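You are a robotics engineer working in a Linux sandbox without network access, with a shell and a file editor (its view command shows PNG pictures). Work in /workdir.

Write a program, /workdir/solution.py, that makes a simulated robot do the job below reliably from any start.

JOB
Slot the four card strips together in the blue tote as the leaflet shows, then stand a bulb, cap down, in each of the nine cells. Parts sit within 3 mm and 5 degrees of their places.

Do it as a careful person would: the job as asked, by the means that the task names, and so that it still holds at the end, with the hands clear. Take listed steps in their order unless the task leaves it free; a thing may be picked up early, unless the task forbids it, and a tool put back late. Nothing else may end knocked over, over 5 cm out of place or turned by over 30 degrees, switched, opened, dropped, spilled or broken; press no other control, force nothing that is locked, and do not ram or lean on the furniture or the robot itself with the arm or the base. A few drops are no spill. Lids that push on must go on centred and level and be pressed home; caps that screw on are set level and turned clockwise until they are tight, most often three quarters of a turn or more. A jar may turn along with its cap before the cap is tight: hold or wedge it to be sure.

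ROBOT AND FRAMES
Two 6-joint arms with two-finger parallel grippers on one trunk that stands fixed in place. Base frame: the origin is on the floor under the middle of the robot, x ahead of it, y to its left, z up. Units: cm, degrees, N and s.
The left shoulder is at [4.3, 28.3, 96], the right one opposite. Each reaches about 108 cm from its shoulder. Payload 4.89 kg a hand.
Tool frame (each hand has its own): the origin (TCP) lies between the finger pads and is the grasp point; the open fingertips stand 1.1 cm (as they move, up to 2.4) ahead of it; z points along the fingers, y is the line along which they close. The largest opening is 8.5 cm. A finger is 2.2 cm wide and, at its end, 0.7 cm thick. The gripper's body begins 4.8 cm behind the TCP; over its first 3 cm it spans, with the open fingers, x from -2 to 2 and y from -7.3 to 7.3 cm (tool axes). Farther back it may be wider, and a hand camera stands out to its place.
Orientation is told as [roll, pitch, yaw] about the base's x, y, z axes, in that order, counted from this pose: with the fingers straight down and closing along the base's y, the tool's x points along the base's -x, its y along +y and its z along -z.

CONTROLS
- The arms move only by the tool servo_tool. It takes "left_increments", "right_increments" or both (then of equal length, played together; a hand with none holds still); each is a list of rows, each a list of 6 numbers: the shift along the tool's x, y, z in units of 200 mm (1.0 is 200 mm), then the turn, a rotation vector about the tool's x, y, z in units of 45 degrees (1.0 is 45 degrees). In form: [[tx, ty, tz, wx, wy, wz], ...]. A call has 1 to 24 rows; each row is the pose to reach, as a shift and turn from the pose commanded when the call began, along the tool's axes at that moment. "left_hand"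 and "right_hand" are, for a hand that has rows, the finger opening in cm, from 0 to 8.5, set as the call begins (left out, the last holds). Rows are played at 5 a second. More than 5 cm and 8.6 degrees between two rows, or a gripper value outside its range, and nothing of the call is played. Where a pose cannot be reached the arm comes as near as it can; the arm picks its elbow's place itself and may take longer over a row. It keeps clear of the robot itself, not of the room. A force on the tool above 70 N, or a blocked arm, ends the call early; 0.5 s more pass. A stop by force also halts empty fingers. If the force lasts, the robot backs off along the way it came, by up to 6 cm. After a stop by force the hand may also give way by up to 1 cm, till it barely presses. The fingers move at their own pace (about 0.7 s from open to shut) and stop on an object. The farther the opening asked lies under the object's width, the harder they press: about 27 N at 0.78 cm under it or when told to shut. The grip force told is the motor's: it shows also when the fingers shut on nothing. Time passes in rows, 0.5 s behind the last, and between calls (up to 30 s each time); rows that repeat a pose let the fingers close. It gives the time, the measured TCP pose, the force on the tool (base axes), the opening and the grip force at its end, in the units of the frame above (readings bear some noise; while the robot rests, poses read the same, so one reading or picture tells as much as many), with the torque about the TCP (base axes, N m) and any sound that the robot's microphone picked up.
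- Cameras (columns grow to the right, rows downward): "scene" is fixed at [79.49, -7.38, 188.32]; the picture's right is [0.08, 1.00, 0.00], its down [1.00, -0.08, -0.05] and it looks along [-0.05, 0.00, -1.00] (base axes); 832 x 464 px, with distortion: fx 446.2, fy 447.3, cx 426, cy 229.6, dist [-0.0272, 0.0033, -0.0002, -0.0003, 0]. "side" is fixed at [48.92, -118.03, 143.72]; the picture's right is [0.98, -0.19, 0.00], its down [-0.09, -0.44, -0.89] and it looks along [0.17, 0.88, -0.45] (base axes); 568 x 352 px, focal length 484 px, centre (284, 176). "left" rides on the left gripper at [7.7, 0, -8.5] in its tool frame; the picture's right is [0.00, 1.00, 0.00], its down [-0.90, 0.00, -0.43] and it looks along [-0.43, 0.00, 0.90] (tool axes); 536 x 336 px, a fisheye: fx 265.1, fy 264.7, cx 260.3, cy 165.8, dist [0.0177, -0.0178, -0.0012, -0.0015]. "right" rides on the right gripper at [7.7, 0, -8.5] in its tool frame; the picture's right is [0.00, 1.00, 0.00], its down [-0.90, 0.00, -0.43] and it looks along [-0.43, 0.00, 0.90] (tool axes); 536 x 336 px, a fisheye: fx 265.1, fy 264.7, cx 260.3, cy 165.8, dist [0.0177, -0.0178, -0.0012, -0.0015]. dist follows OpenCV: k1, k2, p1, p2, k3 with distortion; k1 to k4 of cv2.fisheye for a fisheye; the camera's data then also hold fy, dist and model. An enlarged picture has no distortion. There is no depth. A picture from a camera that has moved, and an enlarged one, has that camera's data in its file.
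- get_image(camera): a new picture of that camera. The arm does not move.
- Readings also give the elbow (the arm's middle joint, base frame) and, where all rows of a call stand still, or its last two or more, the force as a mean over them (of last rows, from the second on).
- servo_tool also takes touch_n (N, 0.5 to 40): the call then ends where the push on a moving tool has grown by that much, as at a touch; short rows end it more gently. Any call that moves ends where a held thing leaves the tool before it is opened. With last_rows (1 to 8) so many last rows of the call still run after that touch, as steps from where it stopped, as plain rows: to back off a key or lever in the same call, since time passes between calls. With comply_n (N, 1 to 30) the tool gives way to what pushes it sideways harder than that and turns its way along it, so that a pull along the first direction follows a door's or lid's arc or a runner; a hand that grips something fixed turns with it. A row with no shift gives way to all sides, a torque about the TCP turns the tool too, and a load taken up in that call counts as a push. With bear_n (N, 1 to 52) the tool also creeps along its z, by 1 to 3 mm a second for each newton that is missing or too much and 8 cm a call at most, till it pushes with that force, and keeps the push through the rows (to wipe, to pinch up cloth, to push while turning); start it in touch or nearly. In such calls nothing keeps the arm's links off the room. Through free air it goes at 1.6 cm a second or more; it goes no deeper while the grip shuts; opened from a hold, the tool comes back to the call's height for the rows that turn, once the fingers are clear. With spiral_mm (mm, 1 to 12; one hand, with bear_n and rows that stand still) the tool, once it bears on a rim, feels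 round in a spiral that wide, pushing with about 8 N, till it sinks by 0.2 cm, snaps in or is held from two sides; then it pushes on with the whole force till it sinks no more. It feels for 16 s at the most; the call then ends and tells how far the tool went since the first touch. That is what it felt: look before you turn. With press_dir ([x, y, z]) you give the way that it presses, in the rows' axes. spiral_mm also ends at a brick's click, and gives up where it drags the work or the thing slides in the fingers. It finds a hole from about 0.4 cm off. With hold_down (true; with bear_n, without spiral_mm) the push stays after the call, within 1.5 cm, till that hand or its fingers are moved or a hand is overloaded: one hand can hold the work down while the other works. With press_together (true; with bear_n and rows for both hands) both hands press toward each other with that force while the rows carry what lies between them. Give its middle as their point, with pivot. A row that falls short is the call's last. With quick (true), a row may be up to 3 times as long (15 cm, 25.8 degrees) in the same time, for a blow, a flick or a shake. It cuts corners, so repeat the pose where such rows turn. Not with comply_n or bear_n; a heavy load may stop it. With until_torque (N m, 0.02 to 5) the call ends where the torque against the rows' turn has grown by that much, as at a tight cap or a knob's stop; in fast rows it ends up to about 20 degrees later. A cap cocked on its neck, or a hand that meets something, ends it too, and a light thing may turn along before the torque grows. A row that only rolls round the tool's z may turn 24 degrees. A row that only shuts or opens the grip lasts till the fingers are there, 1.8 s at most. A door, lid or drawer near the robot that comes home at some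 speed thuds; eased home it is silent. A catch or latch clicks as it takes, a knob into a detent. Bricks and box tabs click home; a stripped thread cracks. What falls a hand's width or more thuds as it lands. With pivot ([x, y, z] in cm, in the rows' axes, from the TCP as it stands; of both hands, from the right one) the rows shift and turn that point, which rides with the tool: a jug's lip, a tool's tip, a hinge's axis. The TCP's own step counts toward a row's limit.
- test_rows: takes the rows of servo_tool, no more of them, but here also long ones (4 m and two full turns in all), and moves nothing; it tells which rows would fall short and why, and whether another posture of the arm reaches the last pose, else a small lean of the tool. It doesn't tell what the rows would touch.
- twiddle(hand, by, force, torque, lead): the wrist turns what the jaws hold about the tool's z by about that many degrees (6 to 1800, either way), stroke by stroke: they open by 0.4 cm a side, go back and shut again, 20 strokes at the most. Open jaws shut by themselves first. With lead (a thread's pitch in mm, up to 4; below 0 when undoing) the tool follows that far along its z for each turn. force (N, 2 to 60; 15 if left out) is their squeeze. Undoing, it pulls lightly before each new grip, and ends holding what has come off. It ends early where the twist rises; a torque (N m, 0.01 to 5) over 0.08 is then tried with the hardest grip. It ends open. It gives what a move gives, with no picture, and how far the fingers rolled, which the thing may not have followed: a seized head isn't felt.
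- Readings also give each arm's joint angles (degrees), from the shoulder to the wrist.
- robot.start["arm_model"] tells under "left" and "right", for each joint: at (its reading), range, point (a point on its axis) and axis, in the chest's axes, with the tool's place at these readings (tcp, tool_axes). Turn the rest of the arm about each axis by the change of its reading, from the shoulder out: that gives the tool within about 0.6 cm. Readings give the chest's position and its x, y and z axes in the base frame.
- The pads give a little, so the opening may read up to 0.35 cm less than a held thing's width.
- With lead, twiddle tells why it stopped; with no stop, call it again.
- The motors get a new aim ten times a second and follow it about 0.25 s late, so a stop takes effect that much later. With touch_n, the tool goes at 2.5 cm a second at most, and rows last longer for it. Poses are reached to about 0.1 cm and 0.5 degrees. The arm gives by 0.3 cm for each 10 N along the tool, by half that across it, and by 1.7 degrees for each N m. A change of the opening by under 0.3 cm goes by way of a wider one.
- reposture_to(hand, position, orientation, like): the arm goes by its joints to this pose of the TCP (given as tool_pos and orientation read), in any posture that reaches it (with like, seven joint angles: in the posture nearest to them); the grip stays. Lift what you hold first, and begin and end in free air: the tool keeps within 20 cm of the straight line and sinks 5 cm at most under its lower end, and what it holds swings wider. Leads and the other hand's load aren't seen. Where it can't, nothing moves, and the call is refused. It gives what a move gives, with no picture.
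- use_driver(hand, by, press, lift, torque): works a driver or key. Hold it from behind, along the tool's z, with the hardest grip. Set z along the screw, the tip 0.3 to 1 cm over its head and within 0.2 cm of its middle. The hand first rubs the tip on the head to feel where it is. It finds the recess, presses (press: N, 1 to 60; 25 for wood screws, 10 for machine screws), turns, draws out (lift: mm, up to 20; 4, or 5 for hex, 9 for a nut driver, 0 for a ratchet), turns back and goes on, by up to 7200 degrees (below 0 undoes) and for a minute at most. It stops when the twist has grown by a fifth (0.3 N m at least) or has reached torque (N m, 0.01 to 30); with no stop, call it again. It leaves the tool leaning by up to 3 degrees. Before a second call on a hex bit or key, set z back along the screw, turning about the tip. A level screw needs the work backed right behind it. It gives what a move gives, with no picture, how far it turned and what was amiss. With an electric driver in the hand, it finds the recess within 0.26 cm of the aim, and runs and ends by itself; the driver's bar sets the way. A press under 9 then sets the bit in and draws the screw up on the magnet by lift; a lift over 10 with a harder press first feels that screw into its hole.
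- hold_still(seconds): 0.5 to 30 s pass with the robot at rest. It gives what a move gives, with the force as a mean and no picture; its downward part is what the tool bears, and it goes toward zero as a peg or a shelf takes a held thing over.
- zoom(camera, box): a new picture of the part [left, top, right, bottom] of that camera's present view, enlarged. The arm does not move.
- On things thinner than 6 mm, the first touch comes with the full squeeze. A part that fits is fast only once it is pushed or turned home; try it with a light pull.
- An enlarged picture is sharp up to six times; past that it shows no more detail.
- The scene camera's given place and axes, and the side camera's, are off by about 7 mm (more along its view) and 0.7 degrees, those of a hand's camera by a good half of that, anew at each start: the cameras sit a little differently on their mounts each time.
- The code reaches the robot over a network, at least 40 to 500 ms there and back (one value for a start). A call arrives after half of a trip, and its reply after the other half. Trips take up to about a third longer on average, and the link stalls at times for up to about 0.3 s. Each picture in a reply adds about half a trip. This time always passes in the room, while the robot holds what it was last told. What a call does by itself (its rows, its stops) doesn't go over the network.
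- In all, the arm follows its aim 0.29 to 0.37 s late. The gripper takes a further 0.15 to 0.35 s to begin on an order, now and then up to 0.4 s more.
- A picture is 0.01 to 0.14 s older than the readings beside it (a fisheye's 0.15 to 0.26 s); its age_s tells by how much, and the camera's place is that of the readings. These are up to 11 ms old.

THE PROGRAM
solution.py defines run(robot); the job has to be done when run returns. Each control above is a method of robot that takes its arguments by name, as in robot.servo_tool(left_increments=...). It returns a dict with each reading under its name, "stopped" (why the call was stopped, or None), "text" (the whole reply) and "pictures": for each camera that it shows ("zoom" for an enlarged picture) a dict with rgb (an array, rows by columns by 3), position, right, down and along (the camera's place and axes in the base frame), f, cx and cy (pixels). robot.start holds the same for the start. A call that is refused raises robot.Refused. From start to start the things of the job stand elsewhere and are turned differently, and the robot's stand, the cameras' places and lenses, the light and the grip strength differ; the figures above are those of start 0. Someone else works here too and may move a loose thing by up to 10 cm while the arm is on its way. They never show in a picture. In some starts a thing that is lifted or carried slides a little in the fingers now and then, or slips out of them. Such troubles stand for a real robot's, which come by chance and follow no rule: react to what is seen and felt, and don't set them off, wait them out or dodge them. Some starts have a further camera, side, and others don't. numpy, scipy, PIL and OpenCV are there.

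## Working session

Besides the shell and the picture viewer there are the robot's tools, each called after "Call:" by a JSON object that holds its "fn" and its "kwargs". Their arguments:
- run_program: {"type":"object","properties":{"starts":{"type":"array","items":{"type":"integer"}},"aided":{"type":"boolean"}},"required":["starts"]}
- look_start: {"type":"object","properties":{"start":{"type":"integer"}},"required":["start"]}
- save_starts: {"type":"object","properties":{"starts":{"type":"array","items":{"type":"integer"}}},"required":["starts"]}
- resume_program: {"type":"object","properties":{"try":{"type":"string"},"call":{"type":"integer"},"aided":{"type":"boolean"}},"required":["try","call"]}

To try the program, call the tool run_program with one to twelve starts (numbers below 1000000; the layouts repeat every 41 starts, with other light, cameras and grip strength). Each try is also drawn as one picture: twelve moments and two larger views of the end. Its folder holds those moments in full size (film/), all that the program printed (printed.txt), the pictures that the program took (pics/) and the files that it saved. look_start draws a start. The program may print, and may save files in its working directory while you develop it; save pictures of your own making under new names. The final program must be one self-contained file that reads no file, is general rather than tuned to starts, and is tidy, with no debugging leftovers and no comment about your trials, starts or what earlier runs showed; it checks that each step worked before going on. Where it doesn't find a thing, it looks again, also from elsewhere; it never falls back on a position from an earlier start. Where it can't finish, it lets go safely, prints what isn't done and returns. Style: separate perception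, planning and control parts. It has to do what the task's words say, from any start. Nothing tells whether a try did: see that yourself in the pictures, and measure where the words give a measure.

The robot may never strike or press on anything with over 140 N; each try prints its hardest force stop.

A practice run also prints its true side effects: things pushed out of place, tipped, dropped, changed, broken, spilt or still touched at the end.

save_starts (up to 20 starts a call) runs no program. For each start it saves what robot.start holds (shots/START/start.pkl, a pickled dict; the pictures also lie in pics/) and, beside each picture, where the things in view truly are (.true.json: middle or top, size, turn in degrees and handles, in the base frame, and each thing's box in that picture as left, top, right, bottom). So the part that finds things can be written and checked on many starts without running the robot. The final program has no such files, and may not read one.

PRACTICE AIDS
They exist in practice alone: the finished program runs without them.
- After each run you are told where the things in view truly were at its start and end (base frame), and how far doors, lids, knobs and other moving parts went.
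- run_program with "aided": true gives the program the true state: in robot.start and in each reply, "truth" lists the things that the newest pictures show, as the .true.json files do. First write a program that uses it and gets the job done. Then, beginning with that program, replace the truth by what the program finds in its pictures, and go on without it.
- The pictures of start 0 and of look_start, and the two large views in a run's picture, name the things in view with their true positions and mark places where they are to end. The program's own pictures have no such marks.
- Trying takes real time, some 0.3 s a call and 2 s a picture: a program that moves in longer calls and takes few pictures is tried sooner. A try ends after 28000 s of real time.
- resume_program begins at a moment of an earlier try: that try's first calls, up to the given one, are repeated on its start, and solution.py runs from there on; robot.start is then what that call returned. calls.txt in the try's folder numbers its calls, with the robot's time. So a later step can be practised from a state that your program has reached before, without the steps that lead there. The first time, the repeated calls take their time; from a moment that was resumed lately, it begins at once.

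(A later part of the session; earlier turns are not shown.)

```bash
cd /workdir; ls; wc -l src/*.py dev/*.py; cat build.sh; cat src/a_geometry.py src/b_models.py
```

```text
build.sh
dev
pics
runs
shots
solution.py
src
start0
summ.py
view
   172 src/a_geometry.py
   354 src/b_models.py
   173 src/c_views.py
   352 src/d_finding.py
   174 src/e_reach.py
   265 src/f_plans.py
   206 src/g_control.py
   117 src/h_survey.py
   128 src/i_handling.py
    77 src/j_job.py
    44 dev/base.py
    18 dev/bot2.py
    28 dev/collect.py
     7 dev/ed.py
    21 dev/fake.py
    10 dev/final.py
    72 dev/fit0.py
    30 dev/fit1.py
    20 dev/kin.py
    79 dev/lib.py
    15 dev/mont.py
    16 dev/rec.py
    18 dev/rect.py
    27 dev/replay.py
    11 dev/t_bulbs.py
    19 dev/t_cal.py
    27 dev/t_col.py
    13 dev/t_held.py
    34 dev/t_plan.py
    15 dev/t_prof.py
    19 dev/t_rack.py
    19 dev/t_res.py
    13 dev/t_scene.py
    24 dev/t_strips.py
    86 dev/trace.py
  2703 total
#!/bin/bash
cd /workdir; cat src/*.py "$@" > solution.py; python3 -c "compile(open('solution.py').read(),'s','exec')" && wc -l solution.py
"""Slot four card strips together in the blue tote, then stand a bulb in each of its nine cells.

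The file has five parts: geometry, the models of the things, perception, planning and control,
followed by the job that ties them together. Lengths are in cm, angles in degrees, and poses are
4 x 4 matrices in the robot's base frame.
"""
import collections
import copy
import itertools

import cv2
import numpy as np
from scipy import ndimage
from scipy.spatial.transform import Rotation

TABLE = 74.0
HANDS = ('left', 'right')


# ======================================================================================
# Geometry
# ======================================================================================

X, Y, Z = np.eye(3)


def unit(v):
    v = np.asarray(v, float)
    return v / np.maximum(np.linalg.norm(v, axis=-1, keepdims=True), 1e-9)


def frame(rotation, position):
    """The pose, or the stack of poses, with these rotation matrices and positions."""
    rotation, position = np.asarray(rotation, float), np.asarray(position, float)
    pose = np.zeros(np.broadcast_shapes(rotation.shape[:-2], position.shape[:-1]) + (4, 4))
    pose[..., :3, :3], pose[..., :3, 3], pose[..., 3, 3] = rotation, position, 1
    return pose


def shift(vector):
    return frame(np.eye(3), vector)


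def turn(axis, degrees):
    vector = np.asarray(degrees, float)[..., None] * axis
    rotation = Rotation.from_rotvec(vector.reshape(-1, 3), degrees=True).as_matrix()
    return frame(rotation.reshape(vector.shape + (3,)), np.zeros(3))


def twist(step):
    """The pose of six numbers: a shift and a rotation vector."""
    step = np.asarray(step, float)
    return frame(Rotation.from_rotvec(step[..., 3:], degrees=True).as_matrix(), step[..., :3])


def untwist(pose):
    rotation = Rotation.from_matrix(pose[..., :3, :3]).as_rotvec(degrees=True)
    return np.concatenate([pose[..., :3, 3], rotation], -1)


def inverse(pose):
    back = np.swapaxes(pose[..., :3, :3], -1, -2)
    return frame(back, -(back @ pose[..., :3, 3:])[..., 0])


def apply(pose, points):
    """Points (n, 3) of a pose's own frame, in the frame that the pose is told in."""
    return np.asarray(points, float) @ np.swapaxes(pose[..., :3, :3], -1, -2) + pose[..., None, :3, 3]


def place(pose):
    return pose[..., :3, 3]


def standing(x, y, yaw=0.0, z=TABLE):
    return shift([x, y, z]) @ turn(Z, yaw)


def heading(pose):
    return np.degrees(np.arctan2(pose[1, 0], pose[0, 0]))


def angle(a, b):
    return np.degrees(np.arccos(np.clip(np.sum(unit(a) * unit(b), -1), -1, 1)))


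def gap(a, b):
    """The distance between the places of two poses."""
    return np.linalg.norm(place(a) - place(b), axis=-1)


def pointing(direction, position):
    """A pose, or a stack of them, whose z axis points in this direction."""
    z = unit(direction)
    x = unit(np.cross(np.where(np.abs(z[..., 2:]) < 0.9, Z, Y), z))
    return frame(np.stack([x, np.cross(z, x), z], -1), position)


def circle(count):
    angles = np.linspace(0, 2 * np.pi, count, endpoint=False)
    return np.stack([np.cos(angles), np.sin(angles), 0 * angles], -1)


def between(a, b, steps):
    """Poses on the straight way from a to b, without a."""
    return a @ twist(np.outer(np.arange(1, steps + 1) / steps, untwist(inverse(a) @ b)))


class Solids:
    """Boxes (pose, half sizes) and balls (x, y, z, radius) that take up room and block sight."""

    def __init__(self, boxes=(), balls=()):
        self.boxes = list(boxes)
        self.balls = np.reshape(np.asarray(balls, float), (-1, 4))

    def __add__(self, other):
        return Solids(self.boxes + other.boxes, np.vstack([self.balls, other.balls]))

    def moved(self, pose):
        return Solids([(pose @ at, half) for at, half in self.boxes],
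                      np.c_[apply(pose, self.balls[:, :3]), self.balls[:, 3]])

    def distance(self, points, limit=10.0):
        """How far each point lies from the nearest solid (below zero inside), up to a limit."""
        flat = points.reshape(-1, 3)
        limits = np.broadcast_to(limit, points.shape[:-1]).ravel()
        nearest = limits.astype(float)
        low, high = (flat - limits[:, None]).T.copy(), (flat + limits[:, None]).T.copy()

        def near(centre, span):
            index = np.flatnonzero((low[2] < centre[2] + span[2]) & (high[2] > centre[2] - span[2]))
            for k in (0, 1):
                index = index[(low[k, index] < centre[k] + span[k]) & (high[k, index] > centre[k] - span[k])]
            return index

        for at, half in self.boxes:
            index = near(place(at), np.abs(at[:3, :3]) @ half)
            if len(index):
                out = np.abs((flat[index] - place(at)) @ at[:3, :3]) - half
                away = np.linalg.norm(np.maximum(out, 0), axis=1) + np.minimum(out.max(1), 0)
                nearest[index] = np.minimum(nearest[index], away)
        for ball in self.balls:
            index = near(ball[:3], ball[[3, 3, 3]])
            if len(index):
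                nearest[index] = np.minimum(nearest[index], np.linalg.norm(flat[index] - ball[:3], axis=1) - ball[3])
        return nearest.reshape(points.shape[:-1])

    def hide(self, points, eye, margin=0.1, skip=0.15):
        """Which points an eye cannot see. What lies within `skip` of a point does not hide it."""
        length = np.linalg.norm(eye - points, axis=1)
        ray = (eye - points) / length[:, None]
        hidden = np.zeros(len(points), bool)
        for at, half in self.boxes:
            start, way = (points - place(at)) @ at[:3, :3], ray @ at[:3, :3]
            way = np.where(np.abs(way) < 1e-9, 1e-9, way)
            first, second = (-half - margin - start) / way, (half + margin - start) / way
            enter, leave = np.minimum(first, second).max(1), np.maximum(first, second).min(1)
            hidden |= (enter < leave) & (enter > skip) & (enter < length)
        if len(self.balls):
            offset = self.balls[None, :, :3] - points[:, None]
            along = np.einsum('ijk,ik->ij', offset, ray)
            aside = np.einsum('ijk,ijk->ij', offset, offset) - along ** 2
            hidden |= np.any((aside < (self.balls[:, 3] + margin) ** 2) & (along > skip)
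                             & (along < length[:, None] - 3), axis=1)
        return hidden


def box(low, high):
    low, high = np.array(low, float), np.array(high, float)
    return shift((low + high) / 2), (high - low) / 2


# ======================================================================================
# Models of the things
#
# Each has a pose, the solids that it takes up, and an outline: points on the edges that an
# eye sees, their outward normals, and the mix of red, green and blue that falls off there.
# ======================================================================================

REDNESS = np.array([1.0, 0.0, 0.0])
BLUENESS = np.array([0.0, -1.0, 1.0])
BRIGHT_BLUE = np.array([0.0, 0.0, 1.0])
NOT_GREEN = np.array([1.0, -1.0, 0.0])
OWN_COLOUR = np.zeros(3)  # in place of a mix: the colour changes from the thing's own to any other


def edge(start, end, outward, eye, colour, spacing=0.6):
    """The outline of one straight edge, as rows of point, normal and colour."""
    start, end = np.asarray(start, float), np.asarray(end, float)
    count = max(1, round(np.linalg.norm(end - start) / spacing))
    points = start + np.outer((np.arange(count) + 0.5) / count, end - start)
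    normals = unit(np.cross(end - start, points - eye))
    normals *= np.sign(normals @ outward)[:, None]
    return np.c_[points, normals, np.tile(colour, (count, 1))]


def ring(centre, radius, sign, eye, colour):
    """The outline of a level ring's outer (+1) or inner (-1) edge, where its wall is in sight."""
    out = circle(20)
    points = centre + radius * out
    normals = unit(np.cross(np.cross(Z, out), points - eye))
    normals *= np.sign(sign * np.sum(normals * out, 1))[:, None]
    rows = np.c_[points, normals, np.tile(colour, (len(out), 1))]
    return rows[np.sum(sign * out * unit(eye - points), 1) > 0.02]


def rectangle(half_x, half_y, z=0.0, count=6):
    """Points on the border of a level rectangle."""
    along, ones = np.linspace(-1, 1, count + 2)[1:-1], np.ones(count)
    border = np.vstack([np.c_[along, ones], np.c_[along, -ones], np.c_[ones, along], np.c_[-ones, along]])
    return np.c_[border * [half_x, half_y], np.full(len(border), z)]


def is_blue(rgb):
    return np.clip((rgb[..., 2] - rgb[..., :2].max(-1)) / (rgb[..., 2] + 0.05) / 0.1 - 1.2, 0, 1)


def is_green(rgb):
    return np.clip((rgb[..., 1] - rgb[..., 0]) / (rgb[..., 1] + 0.03) / 0.12 - 1.2, 0, 1) * (1 - is_blue(rgb))


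def is_plain(rgb):
    """Neither the table's green nor the tote's blue."""
    return 1 - is_green(rgb) - is_blue(rgb)


def is_dark(rgb):
    return is_plain(rgb) * np.clip((0.5 - rgb[..., 0]) / 0.1, 0, 1)


def is_light(rgb):
    return is_plain(rgb) - is_dark(rgb)


def warmth(rgb):
    return (rgb[..., 0] - rgb[..., 2]) / (rgb[..., 0] + 0.03)


def is_brown(rgb):
    return np.clip((warmth(rgb) - 0.25) / 0.12, 0, 1) * np.clip(rgb[..., 0] / 0.1 - 2, 0, 1)


def is_wood(rgb):
    return np.clip((warmth(rgb) - 0.15) / 0.12, 0, 1) * np.clip(rgb[..., 0] / 0.1 - 2, 0, 1)


def is_white(rgb):
    return is_plain(rgb) * np.clip((rgb[..., 0] - 0.3) / 0.12, 0, 1) * np.clip((0.39 - warmth(rgb)) / 0.12, 0, 1)


def paleness(rgb):
    return rgb.min(-1)


class Thing:
    SHADED = False  # whether parts of it may look darker than what lies behind them

    def __init__(self, pose):
        self.pose = pose

    def at(self, pose):
        """The same thing in another pose."""
        other = copy.copy(self)
        other.pose = pose
        return other

    def solids(self):
        return self.shape().moved(self.pose)


class Tray(Thing):
    """A tray with three by three sockets for bulbs. Its origin is the middle of its underside."""
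    CELLS = list(itertools.product((-1, 0, 1), repeat=2))

    def socket(self, cell, height):
        return np.array([cell[0] * self.PITCH[0], cell[1] * self.PITCH[1], height])

    def seat(self, cell):
        """The pose of a bulb that stands in a cell's socket."""
        return self.pose @ shift(self.socket(cell, self.FLOOR + Bulb.FOOT))

    def covers(self, point):
        return np.all(np.abs(apply(inverse(self.pose), [point])[0, :2]) < self.HALF)

    def sides(self):
        """For each side: its outward direction and distance, its own direction and half length."""
        return [(sign * out, self.HALF[k], along, self.HALF[1 - k])
                for k, (out, along) in enumerate([(X, Y), (Y, X)]) for sign in (1, -1)]

    def socket_outlines(self, eye, colour):
        return [ring(self.socket(cell, self.SOCKET_TOP), radius, sign, eye, colour)
                for cell in self.CELLS for radius, sign in zip(self.SOCKET_RADII, (-1, 1))]

    def socket_boxes(self):
        corner = np.array([self.SOCKET_RADII[1], self.SOCKET_RADII[1], 0]) * 0.93
        return [box(self.socket(cell, 0) - corner, self.socket(cell, self.SOCKET_TOP) + corner)
                for cell in self.CELLS]


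class Tote(Tray):
    HALF, HEIGHT, WALL, FLOOR = (12.4, 11.5), 5.6, 0.37, 0.4
    PITCH, SOCKET_TOP, SOCKET_RADII = (8.0, 7.4), 2.62, (1.385, 1.74)
    GROOVES = list(itertools.product(('white', 'brown'), (-1, 1)))

    def pattern(self):
        inside = np.vstack([rectangle(10.4, 9.5, 4), rectangle(5, 5, 2, 2)])
        return [(inside, is_blue, 1), (rectangle(14.9, 14, 4), is_blue, -1)]

    def walls(self):
        boxes = []
        for out, distance, along, half in self.sides():
            middle = out * (distance - self.WALL / 2) + Z * self.HEIGHT / 2
            boxes.append((shift(middle), np.abs(out) * self.WALL / 2 + along * half + Z * self.HEIGHT / 2))
        return boxes

    def shape(self):
        floor = box([-self.HALF[0], -self.HALF[1], 0], [*self.HALF, self.FLOOR])
        return Solids(self.walls() + [floor] + self.socket_boxes())

    def outline(self, eye, coarse):
        rows = []
        for out, distance, along, half in self.sides():
            ends = np.outer([-1, 1], along) * (half - 0.7) + out * distance
            top = ends + Z * self.HEIGHT
            if eye @ out < distance:
                rows.append(edge(*top, out + Z, eye, BLUENESS))
                if not coarse and eye @ out < distance - 2:
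                    rows.append(edge(*(top - out * self.WALL), -out, eye, BRIGHT_BLUE))
            else:
                rows.append(edge(*ends, out - Z, eye, BLUENESS, 0.6 if coarse else 2.0))
                if not coarse and eye @ out > distance + 2:
                    rows.append(edge(*top, out, eye, BRIGHT_BLUE))
        if not coarse:
            rings = np.vstack(self.socket_outlines(eye, BRIGHT_BLUE))
            rows.append(rings[~Solids(self.walls()).hide(rings[:, :3], eye)])
        return np.vstack(rows)

    def groove(self, key):
        """The pose of a strip that is home in one of the two pairs of grooves for its colour."""
        colour, side = key
        height = self.FLOOR + Strip.HEIGHT / 2
        if colour == 'white':
            return self.pose @ shift([0, side * self.PITCH[1] / 2, height])
        return self.pose @ shift([side * self.PITCH[0] / 2, 0, height]) @ turn(Z, 90)


class Carrier(Tray):
    HALF, FLOOR = (10.8, 10.8), 0.6
    PITCH, SOCKET_TOP, SOCKET_RADII = (8.0, 8.0), 2.8, (1.42, 1.97)

    def pattern(self):
        inside = np.vstack([rectangle(9.6, 9.6), rectangle(4, 4, 0, 3)])
        return [(inside, is_dark, 1), (rectangle(12.2, 12.2), is_plain, -1)]

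    def shape(self):
        return Solids([box([-self.HALF[0], -self.HALF[1], 0], [*self.HALF, self.FLOOR])] + self.socket_boxes())

    def outline(self, eye, coarse):
        rows = []
        for out, distance, along, half in self.sides():
            ends = np.outer([-1, 1], along) * (half - 0.5) + out * distance
            far = eye @ out < distance
            rows.append(edge(*(ends + Z * self.FLOOR * far), out + (Z if far else -Z), eye, NOT_GREEN,
                             0.6 if coarse else 1.5))
        return np.vstack(rows if coarse else rows + self.socket_outlines(eye, REDNESS))


class Strip(Thing):
    """A card strip, x along it and z up as it stands in the tote: a white one has its two slots
    in the top edge, a brown one in the bottom edge."""
    HEIGHT, THICK, SLOT_DEPTH, SLOT_WIDTH = 6.6, 0.3, 3.4, 0.42
    KINDS = {'white': (23.8, 4.0, 1), 'brown': (22.0, 3.7, -1)}

    def __init__(self, colour, pose):
        super().__init__(pose)
        self.colour = colour
        self.length, self.slot, self.slot_side = self.KINDS[colour]
        self.half = np.array([self.length, self.THICK, self.HEIGHT]) / 2
        self.measure = is_white if colour == 'white' else is_brown

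    def shape(self):
        return Solids([box(-self.half, self.half)])

    def pattern(self):
        x, z = self.half[0], self.half[2]
        inside = np.vstack([rectangle(x - 0.6, z - 0.6, count=4), rectangle(x - 5, 0.9, count=2)])
        outside = rectangle(x + 0.8, z + 0.8, count=4)
        return [(inside[:, [0, 2, 1]], self.measure, 1), (outside[:, [0, 2, 1]], self.measure, -1)]

    def balls(self):
        xs = np.linspace(0.3 - self.half[0], self.half[0] - 0.3, 17)
        return np.array([[x, 0, z, 0.3] for x in xs for z in (-3.0, -1.5, 0, 1.5, 3.0)])

    def borders(self, coarse):
        """The straight pieces of the cut border, as start, end and outward direction."""
        x, z, up = self.half[0] - 0.2, self.half[2], self.slot_side * Z
        pieces = [(-x * X - z * up, x * X - z * up, -up)]
        pieces += [(s * self.half[0] * X - (z - 0.3) * Z, s * self.half[0] * X + (z - 0.3) * Z, s * X)
                   for s in (-1, 1)]
        stops = [-x, -self.slot - 0.6, -self.slot + 0.6, self.slot - 0.6, self.slot + 0.6, x]
        pieces += [(a * X + z * up, b * X + z * up, up) for a, b in zip(stops[::2], stops[1::2])]
        if not coarse:
            for middle, s in itertools.product((-self.slot, self.slot), (-1, 1)):
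                wall = (middle + s * self.SLOT_WIDTH / 2) * X
                pieces.append((wall + (z - self.SLOT_DEPTH + 0.5) * up, wall + (z - 0.9) * up, -s * X))
        return pieces

    def outline(self, eye, coarse):
        face = Y * np.sign(eye[1])
        near = face * self.half[1]
        edge_on = abs(eye[1]) < 0.04 * np.linalg.norm(eye)
        rows = []
        for start, end, out in self.borders(coarse):
            spacing = 0.35 if out[0] else 0.7
            in_slot = out[0] and abs(start[0]) < self.half[0]
            sight = eye - (start + end) / 2
            if in_slot and abs(sight[0]) > 0.6 * abs(sight[1]):
                continue
            colour = REDNESS if edge_on or (out[2] > 0 and unit(sight)[2] > 0.2) else OWN_COLOUR
            if sight @ out > 0:
                rows.append(edge(start - near, end - near, out - face, eye, colour, spacing))
                if edge_on or (out[2] > 0 and not coarse and sight @ out > abs(sight[1])):
                    rows.append(edge(start + near, end + near, face - out * 0.1, eye, colour, spacing))
            elif not edge_on:
                rows.append(edge(start + near, end + near, out + face, eye, colour, spacing))
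        return np.vstack(rows)


class Bulb(Thing):
    """A bulb. Its origin is the middle of the globe, and z points away from the cap."""
    RADIUS, FOOT = 2.41, 6.35
    SHADED = True
    PROFILE = np.array([(2.24, -0.87), (1.96, -1.6), (1.6, -2.4), (1.37, -3.2), (1.27, -3.9), (1.29, -5.4),
                        (1.26, -5.53), (1.14, -5.69), (0.88, -5.79)])

    def __init__(self, pose, sure=True):
        super().__init__(pose)
        self.sure = sure

    def balls(self):
        return np.array([[0, 0, 0, self.RADIUS], [0, 0, -2.0, 1.7], [0, 0, -3.6, 1.34], [0, 0, -5.05, 1.3]])

    def shape(self):
        return Solids(balls=self.balls())

    def lean(self):
        return angle(self.pose[:3, 2], Z)

    def globe_outline(self, eye, count=48):
        distance = np.linalg.norm(eye)
        sine = self.RADIUS / distance
        toward = pointing(eye, np.zeros(3))
        normals = apply(toward, circle(count) * np.sqrt(1 - sine ** 2) + sine * Z)
        return np.c_[normals * self.RADIUS, normals, np.tile(REDNESS, (count, 1))]

    def stem_outline(self, eye):
        lengths = np.r_[0, np.cumsum(np.linalg.norm(np.diff(self.PROFILE, axis=0), axis=1))]
        along = np.r_[np.arange(0, lengths[-4], 0.25), np.arange(lengths[-4], lengths[-1], 0.07)]
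        radius, height = (np.interp(along, lengths, column) for column in self.PROFILE.T)
        slope = ndimage.gaussian_filter1d(np.gradient(np.c_[radius, height], along, axis=0), 1.5, axis=0)
        out, up = unit(slope[:, ::-1] * [-1, 1]).T
        aside = max(np.hypot(eye[0], eye[1]), 1e-6)
        cosine = (out * radius + up * (height - eye[2])) / np.maximum(out * aside, 1e-6)
        rows = []
        for sign in (1, -1):
            bearing = np.arctan2(eye[1], eye[0]) + sign * np.arccos(np.clip(cosine, -1, 1))
            way = np.c_[np.cos(bearing), np.sin(bearing)]
            rows.append(np.c_[way * radius[:, None], height, way * out[:, None], up,
                              np.tile(REDNESS, (len(way), 1))][np.abs(cosine) < 1])
        rows = np.vstack(rows)
        return rows[~Solids(balls=self.balls()[:2]).hide(rows[:, :3], eye, margin=0.08, skip=1.0)]

    def outline(self, eye, coarse):
        globe = self.globe_outline(eye)
        return np.vstack([globe[globe[:, 2] > self.PROFILE[0, 1]], self.stem_outline(eye)])


class Globe(Bulb):
    """A bulb whose cap is yet to be found."""

    def outline(self, eye, coarse):
        return self.globe_outline(eye)


class Holder(Thing):
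    """The wooden stand of the strips, x along the strips."""
    PITCH, FLOOR = 5.0, 0.8

    def pattern(self):
        inside = np.vstack([rectangle(4, 8.5, 1), rectangle(1, 5, 2, 3)])
        return [(inside, is_wood, 1), (rectangle(15, 13, 3), is_plain, -0.6), (rectangle(6.2, 10.7, 0.8), is_wood, -0.4)]

    def slots(self):
        """The poses of strips that stand in it."""
        return self.pose @ shift([[0, k * self.PITCH, self.FLOOR + Strip.HEIGHT / 2] for k in (-1.5, -0.5, 0.5, 1.5)])

    def shape(self):
        return Solids([box([-5, -9.5, 0], [5, 9.5, self.FLOOR]), box([-2.2, -9.5, 0], [2.2, 9.5, 2.6])])

    def outline(self, eye, coarse):
        sides = [(s * out, distance, along * half) for s in (-1, 1)
                 for out, distance, along, half in ((X, 5, Y, 9.3), (Y, 9.5, X, 4.8))]
        return np.vstack([edge(out * distance - half + Z * self.FLOOR, out * distance + half + Z * self.FLOOR,
                               out + Z * (eye @ out < distance), eye, REDNESS) for out, distance, half in sides])


class Leaflet(Thing):
    """The leaning leaflet. Its origin is the middle of its lower edge, and x points behind it."""
    WIDTH, HEIGHT, LEAN = 42.0, 29.7, 26.0

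    def pattern(self):
        sheet = turn(Y, self.LEAN - 90) @ shift(X * self.HEIGHT / 2)
        inside, outside = (rectangle(self.HEIGHT / 2 + step, self.WIDTH / 2 + step, count=8) for step in (-1.2, 2))
        return [(apply(sheet, inside), is_light, 1), (apply(sheet, outside), is_light, -1)]

    def shape(self):
        sheet, half = box([0, -self.WIDTH / 2, 0], [1, self.WIDTH / 2, self.HEIGHT])
        return Solids([(turn(Y, self.LEAN) @ sheet, half),
                       box([9, -self.WIDTH / 2, 0], [19, self.WIDTH / 2, 18])])

    def outline(self, eye, coarse):
        up, side = turn(Y, self.LEAN)[:3, 2] * self.HEIGHT, Y * self.WIDTH / 2
        return np.vstack([edge(-side, side, -X - Z, eye, REDNESS, 1.5), edge(up - side, up + side, up, eye, REDNESS, 1.5),
                          edge(side, side + up, Y, eye, REDNESS, 1.5), edge(-side, up - side, -Y, eye, REDNESS, 1.5)])
```

```bash
cd /workdir; cat src/c_views.py
```

```text
# ======================================================================================
# Perception: pictures, and fitting outlines to them
# ======================================================================================

BLOOM = 0.3  # pixels by which blur makes a bright thing look larger


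def sample(image, pixels):
    flat = pixels.reshape(-1, 2).astype(np.float32)
    rows = np.pad(flat, ((0, -len(flat) % 1024), (0, 0))).reshape(-1, 1024, 2)
    found = cv2.remap(image, rows, None, cv2.INTER_LINEAR, borderMode=cv2.BORDER_REPLICATE)
    return found.reshape((-1,) + image.shape[2:])[:len(flat)].reshape(pixels.shape[:-1] + image.shape[2:])


class View:
    """A picture with its camera. `mount` is the camera's correction, shared by all its pictures."""

    def __init__(self, picture, mount):
        self.rgb = cv2.GaussianBlur(np.asarray(picture['rgb'], np.float32) / 255, (0, 0), 0.6)
        table = self.rgb[::4, ::4, 1][is_green(self.rgb[::4, ::4]) > 0.9]
        if len(table) > 100:
            self.rgb *= 0.62 / np.median(table)
        self.measures = {}
        self.size = np.array(self.rgb.shape[1::-1])
        u, _, vt = np.linalg.svd(np.c_[picture['right'], picture['down'], picture['along']])
        self.given = frame(u @ vt, picture['position'])
        self.mount = mount
        self.focal = np.array([picture['f'], picture.get('fy') or picture['f']])
        self.centre = np.array([picture['cx'], picture['cy']]) - 0.5
        self.distortion = picture.get('dist')
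        self.fisheye = picture.get('model') == 'fisheye'
        self.blockers = Solids()

    @property
    def pose(self):
        return self.given @ twist(self.mount)

    def project(self, points):
        pose = self.pose
        x, y, z = np.moveaxis((np.asarray(points, float) - place(pose)) @ pose[:3, :3], -1, 0)
        k = self.distortion
        if self.fisheye:
            radius = np.maximum(np.hypot(x, y), 1e-9)
            theta = np.arctan2(radius, z)
            t = np.minimum(theta, 1.4) ** 2
            scale = theta * (1 + t * (k[0] + t * (k[1] + t * (k[2] + t * k[3])))) / radius
            u, v = x * scale, y * scale
        else:
            u, v = x / np.maximum(z, 1e-3), y / np.maximum(z, 1e-3)
            if k is not None:
                t = np.minimum(u * u + v * v, 4)
                scale = 1 + t * (k[0] + t * (k[1] + t * k[4]))
                u, v = (u * scale + 2 * k[2] * u * v + k[3] * (t + 2 * u * u),
                        v * scale + k[2] * (t + 2 * v * v) + 2 * k[3] * u * v)
        return np.stack([u, v], -1) * self.focal + self.centre

    def within(self, pixels):
        inside = np.all((pixels > 2) & (pixels < self.size - 3), axis=-1)
        if self.fisheye:
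            inside &= np.linalg.norm(pixels - self.centre, axis=-1) < 1.03 * self.focal[0]
        return inside

    def shows(self, points):
        """Which points fall within the picture."""
        return self.within(self.project(points))

    def colours(self, points):
        return sample(self.rgb, self.project(points))

    def likeness(self, measure, points):
        """A measure of colour at these points; nan outside the picture."""
        if measure not in self.measures:
            self.measures[measure] = measure(self.rgb).astype(np.float32)
        pixels = self.project(points)
        return np.where(self.within(pixels), sample(self.measures[measure], pixels), np.nan)

    def without(self, solids):
        """This view with what the solids and the arms cover counted as uncertain in every measure."""
        solids, mask = solids + self.blockers, np.zeros(self.rgb.shape[:2], np.uint8)
        lattice = np.array(list(itertools.product(np.linspace(-1, 1, 5), repeat=3)))
        for at, half in solids.boxes:
            points = apply(at, lattice * half)
            points = points[angle(points - place(self.pose), self.pose[:3, 2]) < 75]
            if len(points):
                cv2.fillConvexPoly(mask, cv2.convexHull(self.project(points).round().astype(np.int32)), 1)
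        for centre, radius in zip(solids.balls[:, :3], solids.balls[:, 3]):
            if (centre - place(self.pose)) @ self.pose[:3, 2] > 2 * radius:
                cv2.circle(mask, self.project(centre).round().astype(int).tolist(), int(radius / self.pixel(centre)), 1, -1)
        other = copy.copy(self)
        other.measures = {measure: np.where(mask, 0.3 * measure(self.rgb), measure(self.rgb)).astype(np.float32)
                          for measure in (is_white, is_brown)}
        return other

    def pixel(self, points):
        """The size of a pixel at these points."""
        return np.linalg.norm(points - place(self.pose), axis=-1) / self.focal[0]


def visible_outline(thing, view, blockers, coarse):
    eye = place(view.pose)
    rows = thing.outline(apply(inverse(thing.pose), [eye])[0], coarse)
    points, normals = apply(thing.pose, rows[:, :3]), rows[:, 3:6] @ thing.pose[:3, :3].T
    seen = view.shows(points) & ~(view.blockers + blockers).hide(points, eye)
    return points[seen], normals[seen], rows[seen, 6:]


def find_edges(view, points, normals, colours, reach, any_step):
    """How far along each normal the colour falls off most steeply (nan where it does not).

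    With `any_step`, a change of colour the other way counts too, though less."""
    pixel = view.pixel(points)
    step = np.maximum(reach / 12, 0.3 * pixel)
    ticks, rows = np.arange(-17, 18), np.arange(len(points))
    seen = view.colours(points[:, None] + (step[:, None] * ticks)[..., None] * normals[:, None])
    departure = np.linalg.norm(seen - seen[:, :3].mean(1, keepdims=True), axis=2)
    profile = np.where(colours.any(1)[:, None], np.einsum('ijk,ik->ij', seen, colours), -departure)
    fall, change = (-5 * ndimage.gaussian_filter1d(values, 1.6, axis=1, order=1, mode='nearest') for values in (profile, seen))
    weight = np.exp(-0.5 * (ticks / 10) ** 2)
    if any_step:
        weight = weight * np.where(fall > 0, 1.0, 0.6)
        fall = np.linalg.norm(change - 0.6 * change.mean(2, keepdims=True), axis=2)
    peaks = (fall >= np.roll(fall, 1, 1)) & (fall >= np.roll(fall, -1, 1)) & (np.abs(ticks) < 14)
    best = np.argmax(fall * peaks * weight, axis=1).clip(1, len(ticks) - 2)
    before, top, after = (fall[rows, best + k] for k in (-1, 0, 1))
    finer = np.clip(0.5 * (before - after) / np.minimum(before - 2 * top + after, -1e-6), -1, 1)
    bloom = BLOOM * pixel * np.clip(change[rows, best].mean(1) / np.maximum(top, 1e-6) * 2, -1, 1)
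    return np.where((top > 0.025) & (top >= before) & (top >= after), (ticks[best] + finer) * step - bloom, np.nan)


def fit(thing, views, spread, reaches, blockers=None, mounts=(), mount_spread=None):
    """Move a thing so that its outline meets the edges in the views.

    `spread` tells how far the pose may be off, along and about the thing's own axes; `reaches` tells
    how far edges are sought in each round. The camera corrections in `mounts` are refined as well.
    Returns the share of the visible outline that lies on an edge in the end."""
    blockers = blockers or Solids()
    origin, start = thing.pose, [mount.copy() for mount in mounts]
    prior = 1 / np.maximum(np.concatenate([spread] + [mount_spread] * len(mounts)), 1e-4) ** 2

    def slopes(pose, points, normals):
        lever = np.cross(points - place(pose), normals) @ pose[:3, :3]
        return np.c_[normals @ pose[:3, :3], np.radians(lever)]

    support = 0.0
    for reach in reaches:
        rows, offsets, pixels = [], [], []
        for view in views:
            points, normals, colours = visible_outline(thing, view, blockers, reach > 0.45)
            if len(points):
                rows.append(np.hstack([slopes(thing.pose, points, normals)] + [
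                    -slopes(view.pose, points, normals) * (view.mount is mount) for mount in mounts]))
                offsets.append(find_edges(view, points, normals, colours, reach, thing.SHADED and reach <= 0.15))
                pixels.append(view.pixel(points))
        if not rows:
            return 0.0
        rows, offsets, pixels = np.vstack(rows), np.concatenate(offsets), np.concatenate(pixels)
        found = ~np.isnan(offsets)
        if found.sum() < 8:
            return 0.0
        rows, offsets, pixels = rows[found], offsets[found], pixels[found]
        noise = np.maximum(0.7 * pixels + 0.01, reach / 6)
        gone = np.concatenate([untwist(inverse(origin) @ thing.pose)] + [m - s for m, s in zip(mounts, start)])
        step = np.zeros(len(gone))
        for slack in (4, 3, 2, 1.5, 1, 1):
            weights = 1 / (1 + ((offsets - rows @ step) / (slack * noise)) ** 2) ** 2 / (2 * noise) ** 2
            step = np.linalg.solve(rows.T * weights @ rows + np.diag(prior), rows.T * weights @ offsets - prior * gone)
        thing.pose = thing.pose @ twist(step[:6])
        for k, mount in enumerate(mounts):
            mount += step[6 * k + 6:6 * k + 12]
        support = np.sum(np.abs(offsets - rows @ step) < pixels + 0.04) / len(found)
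    return support
```

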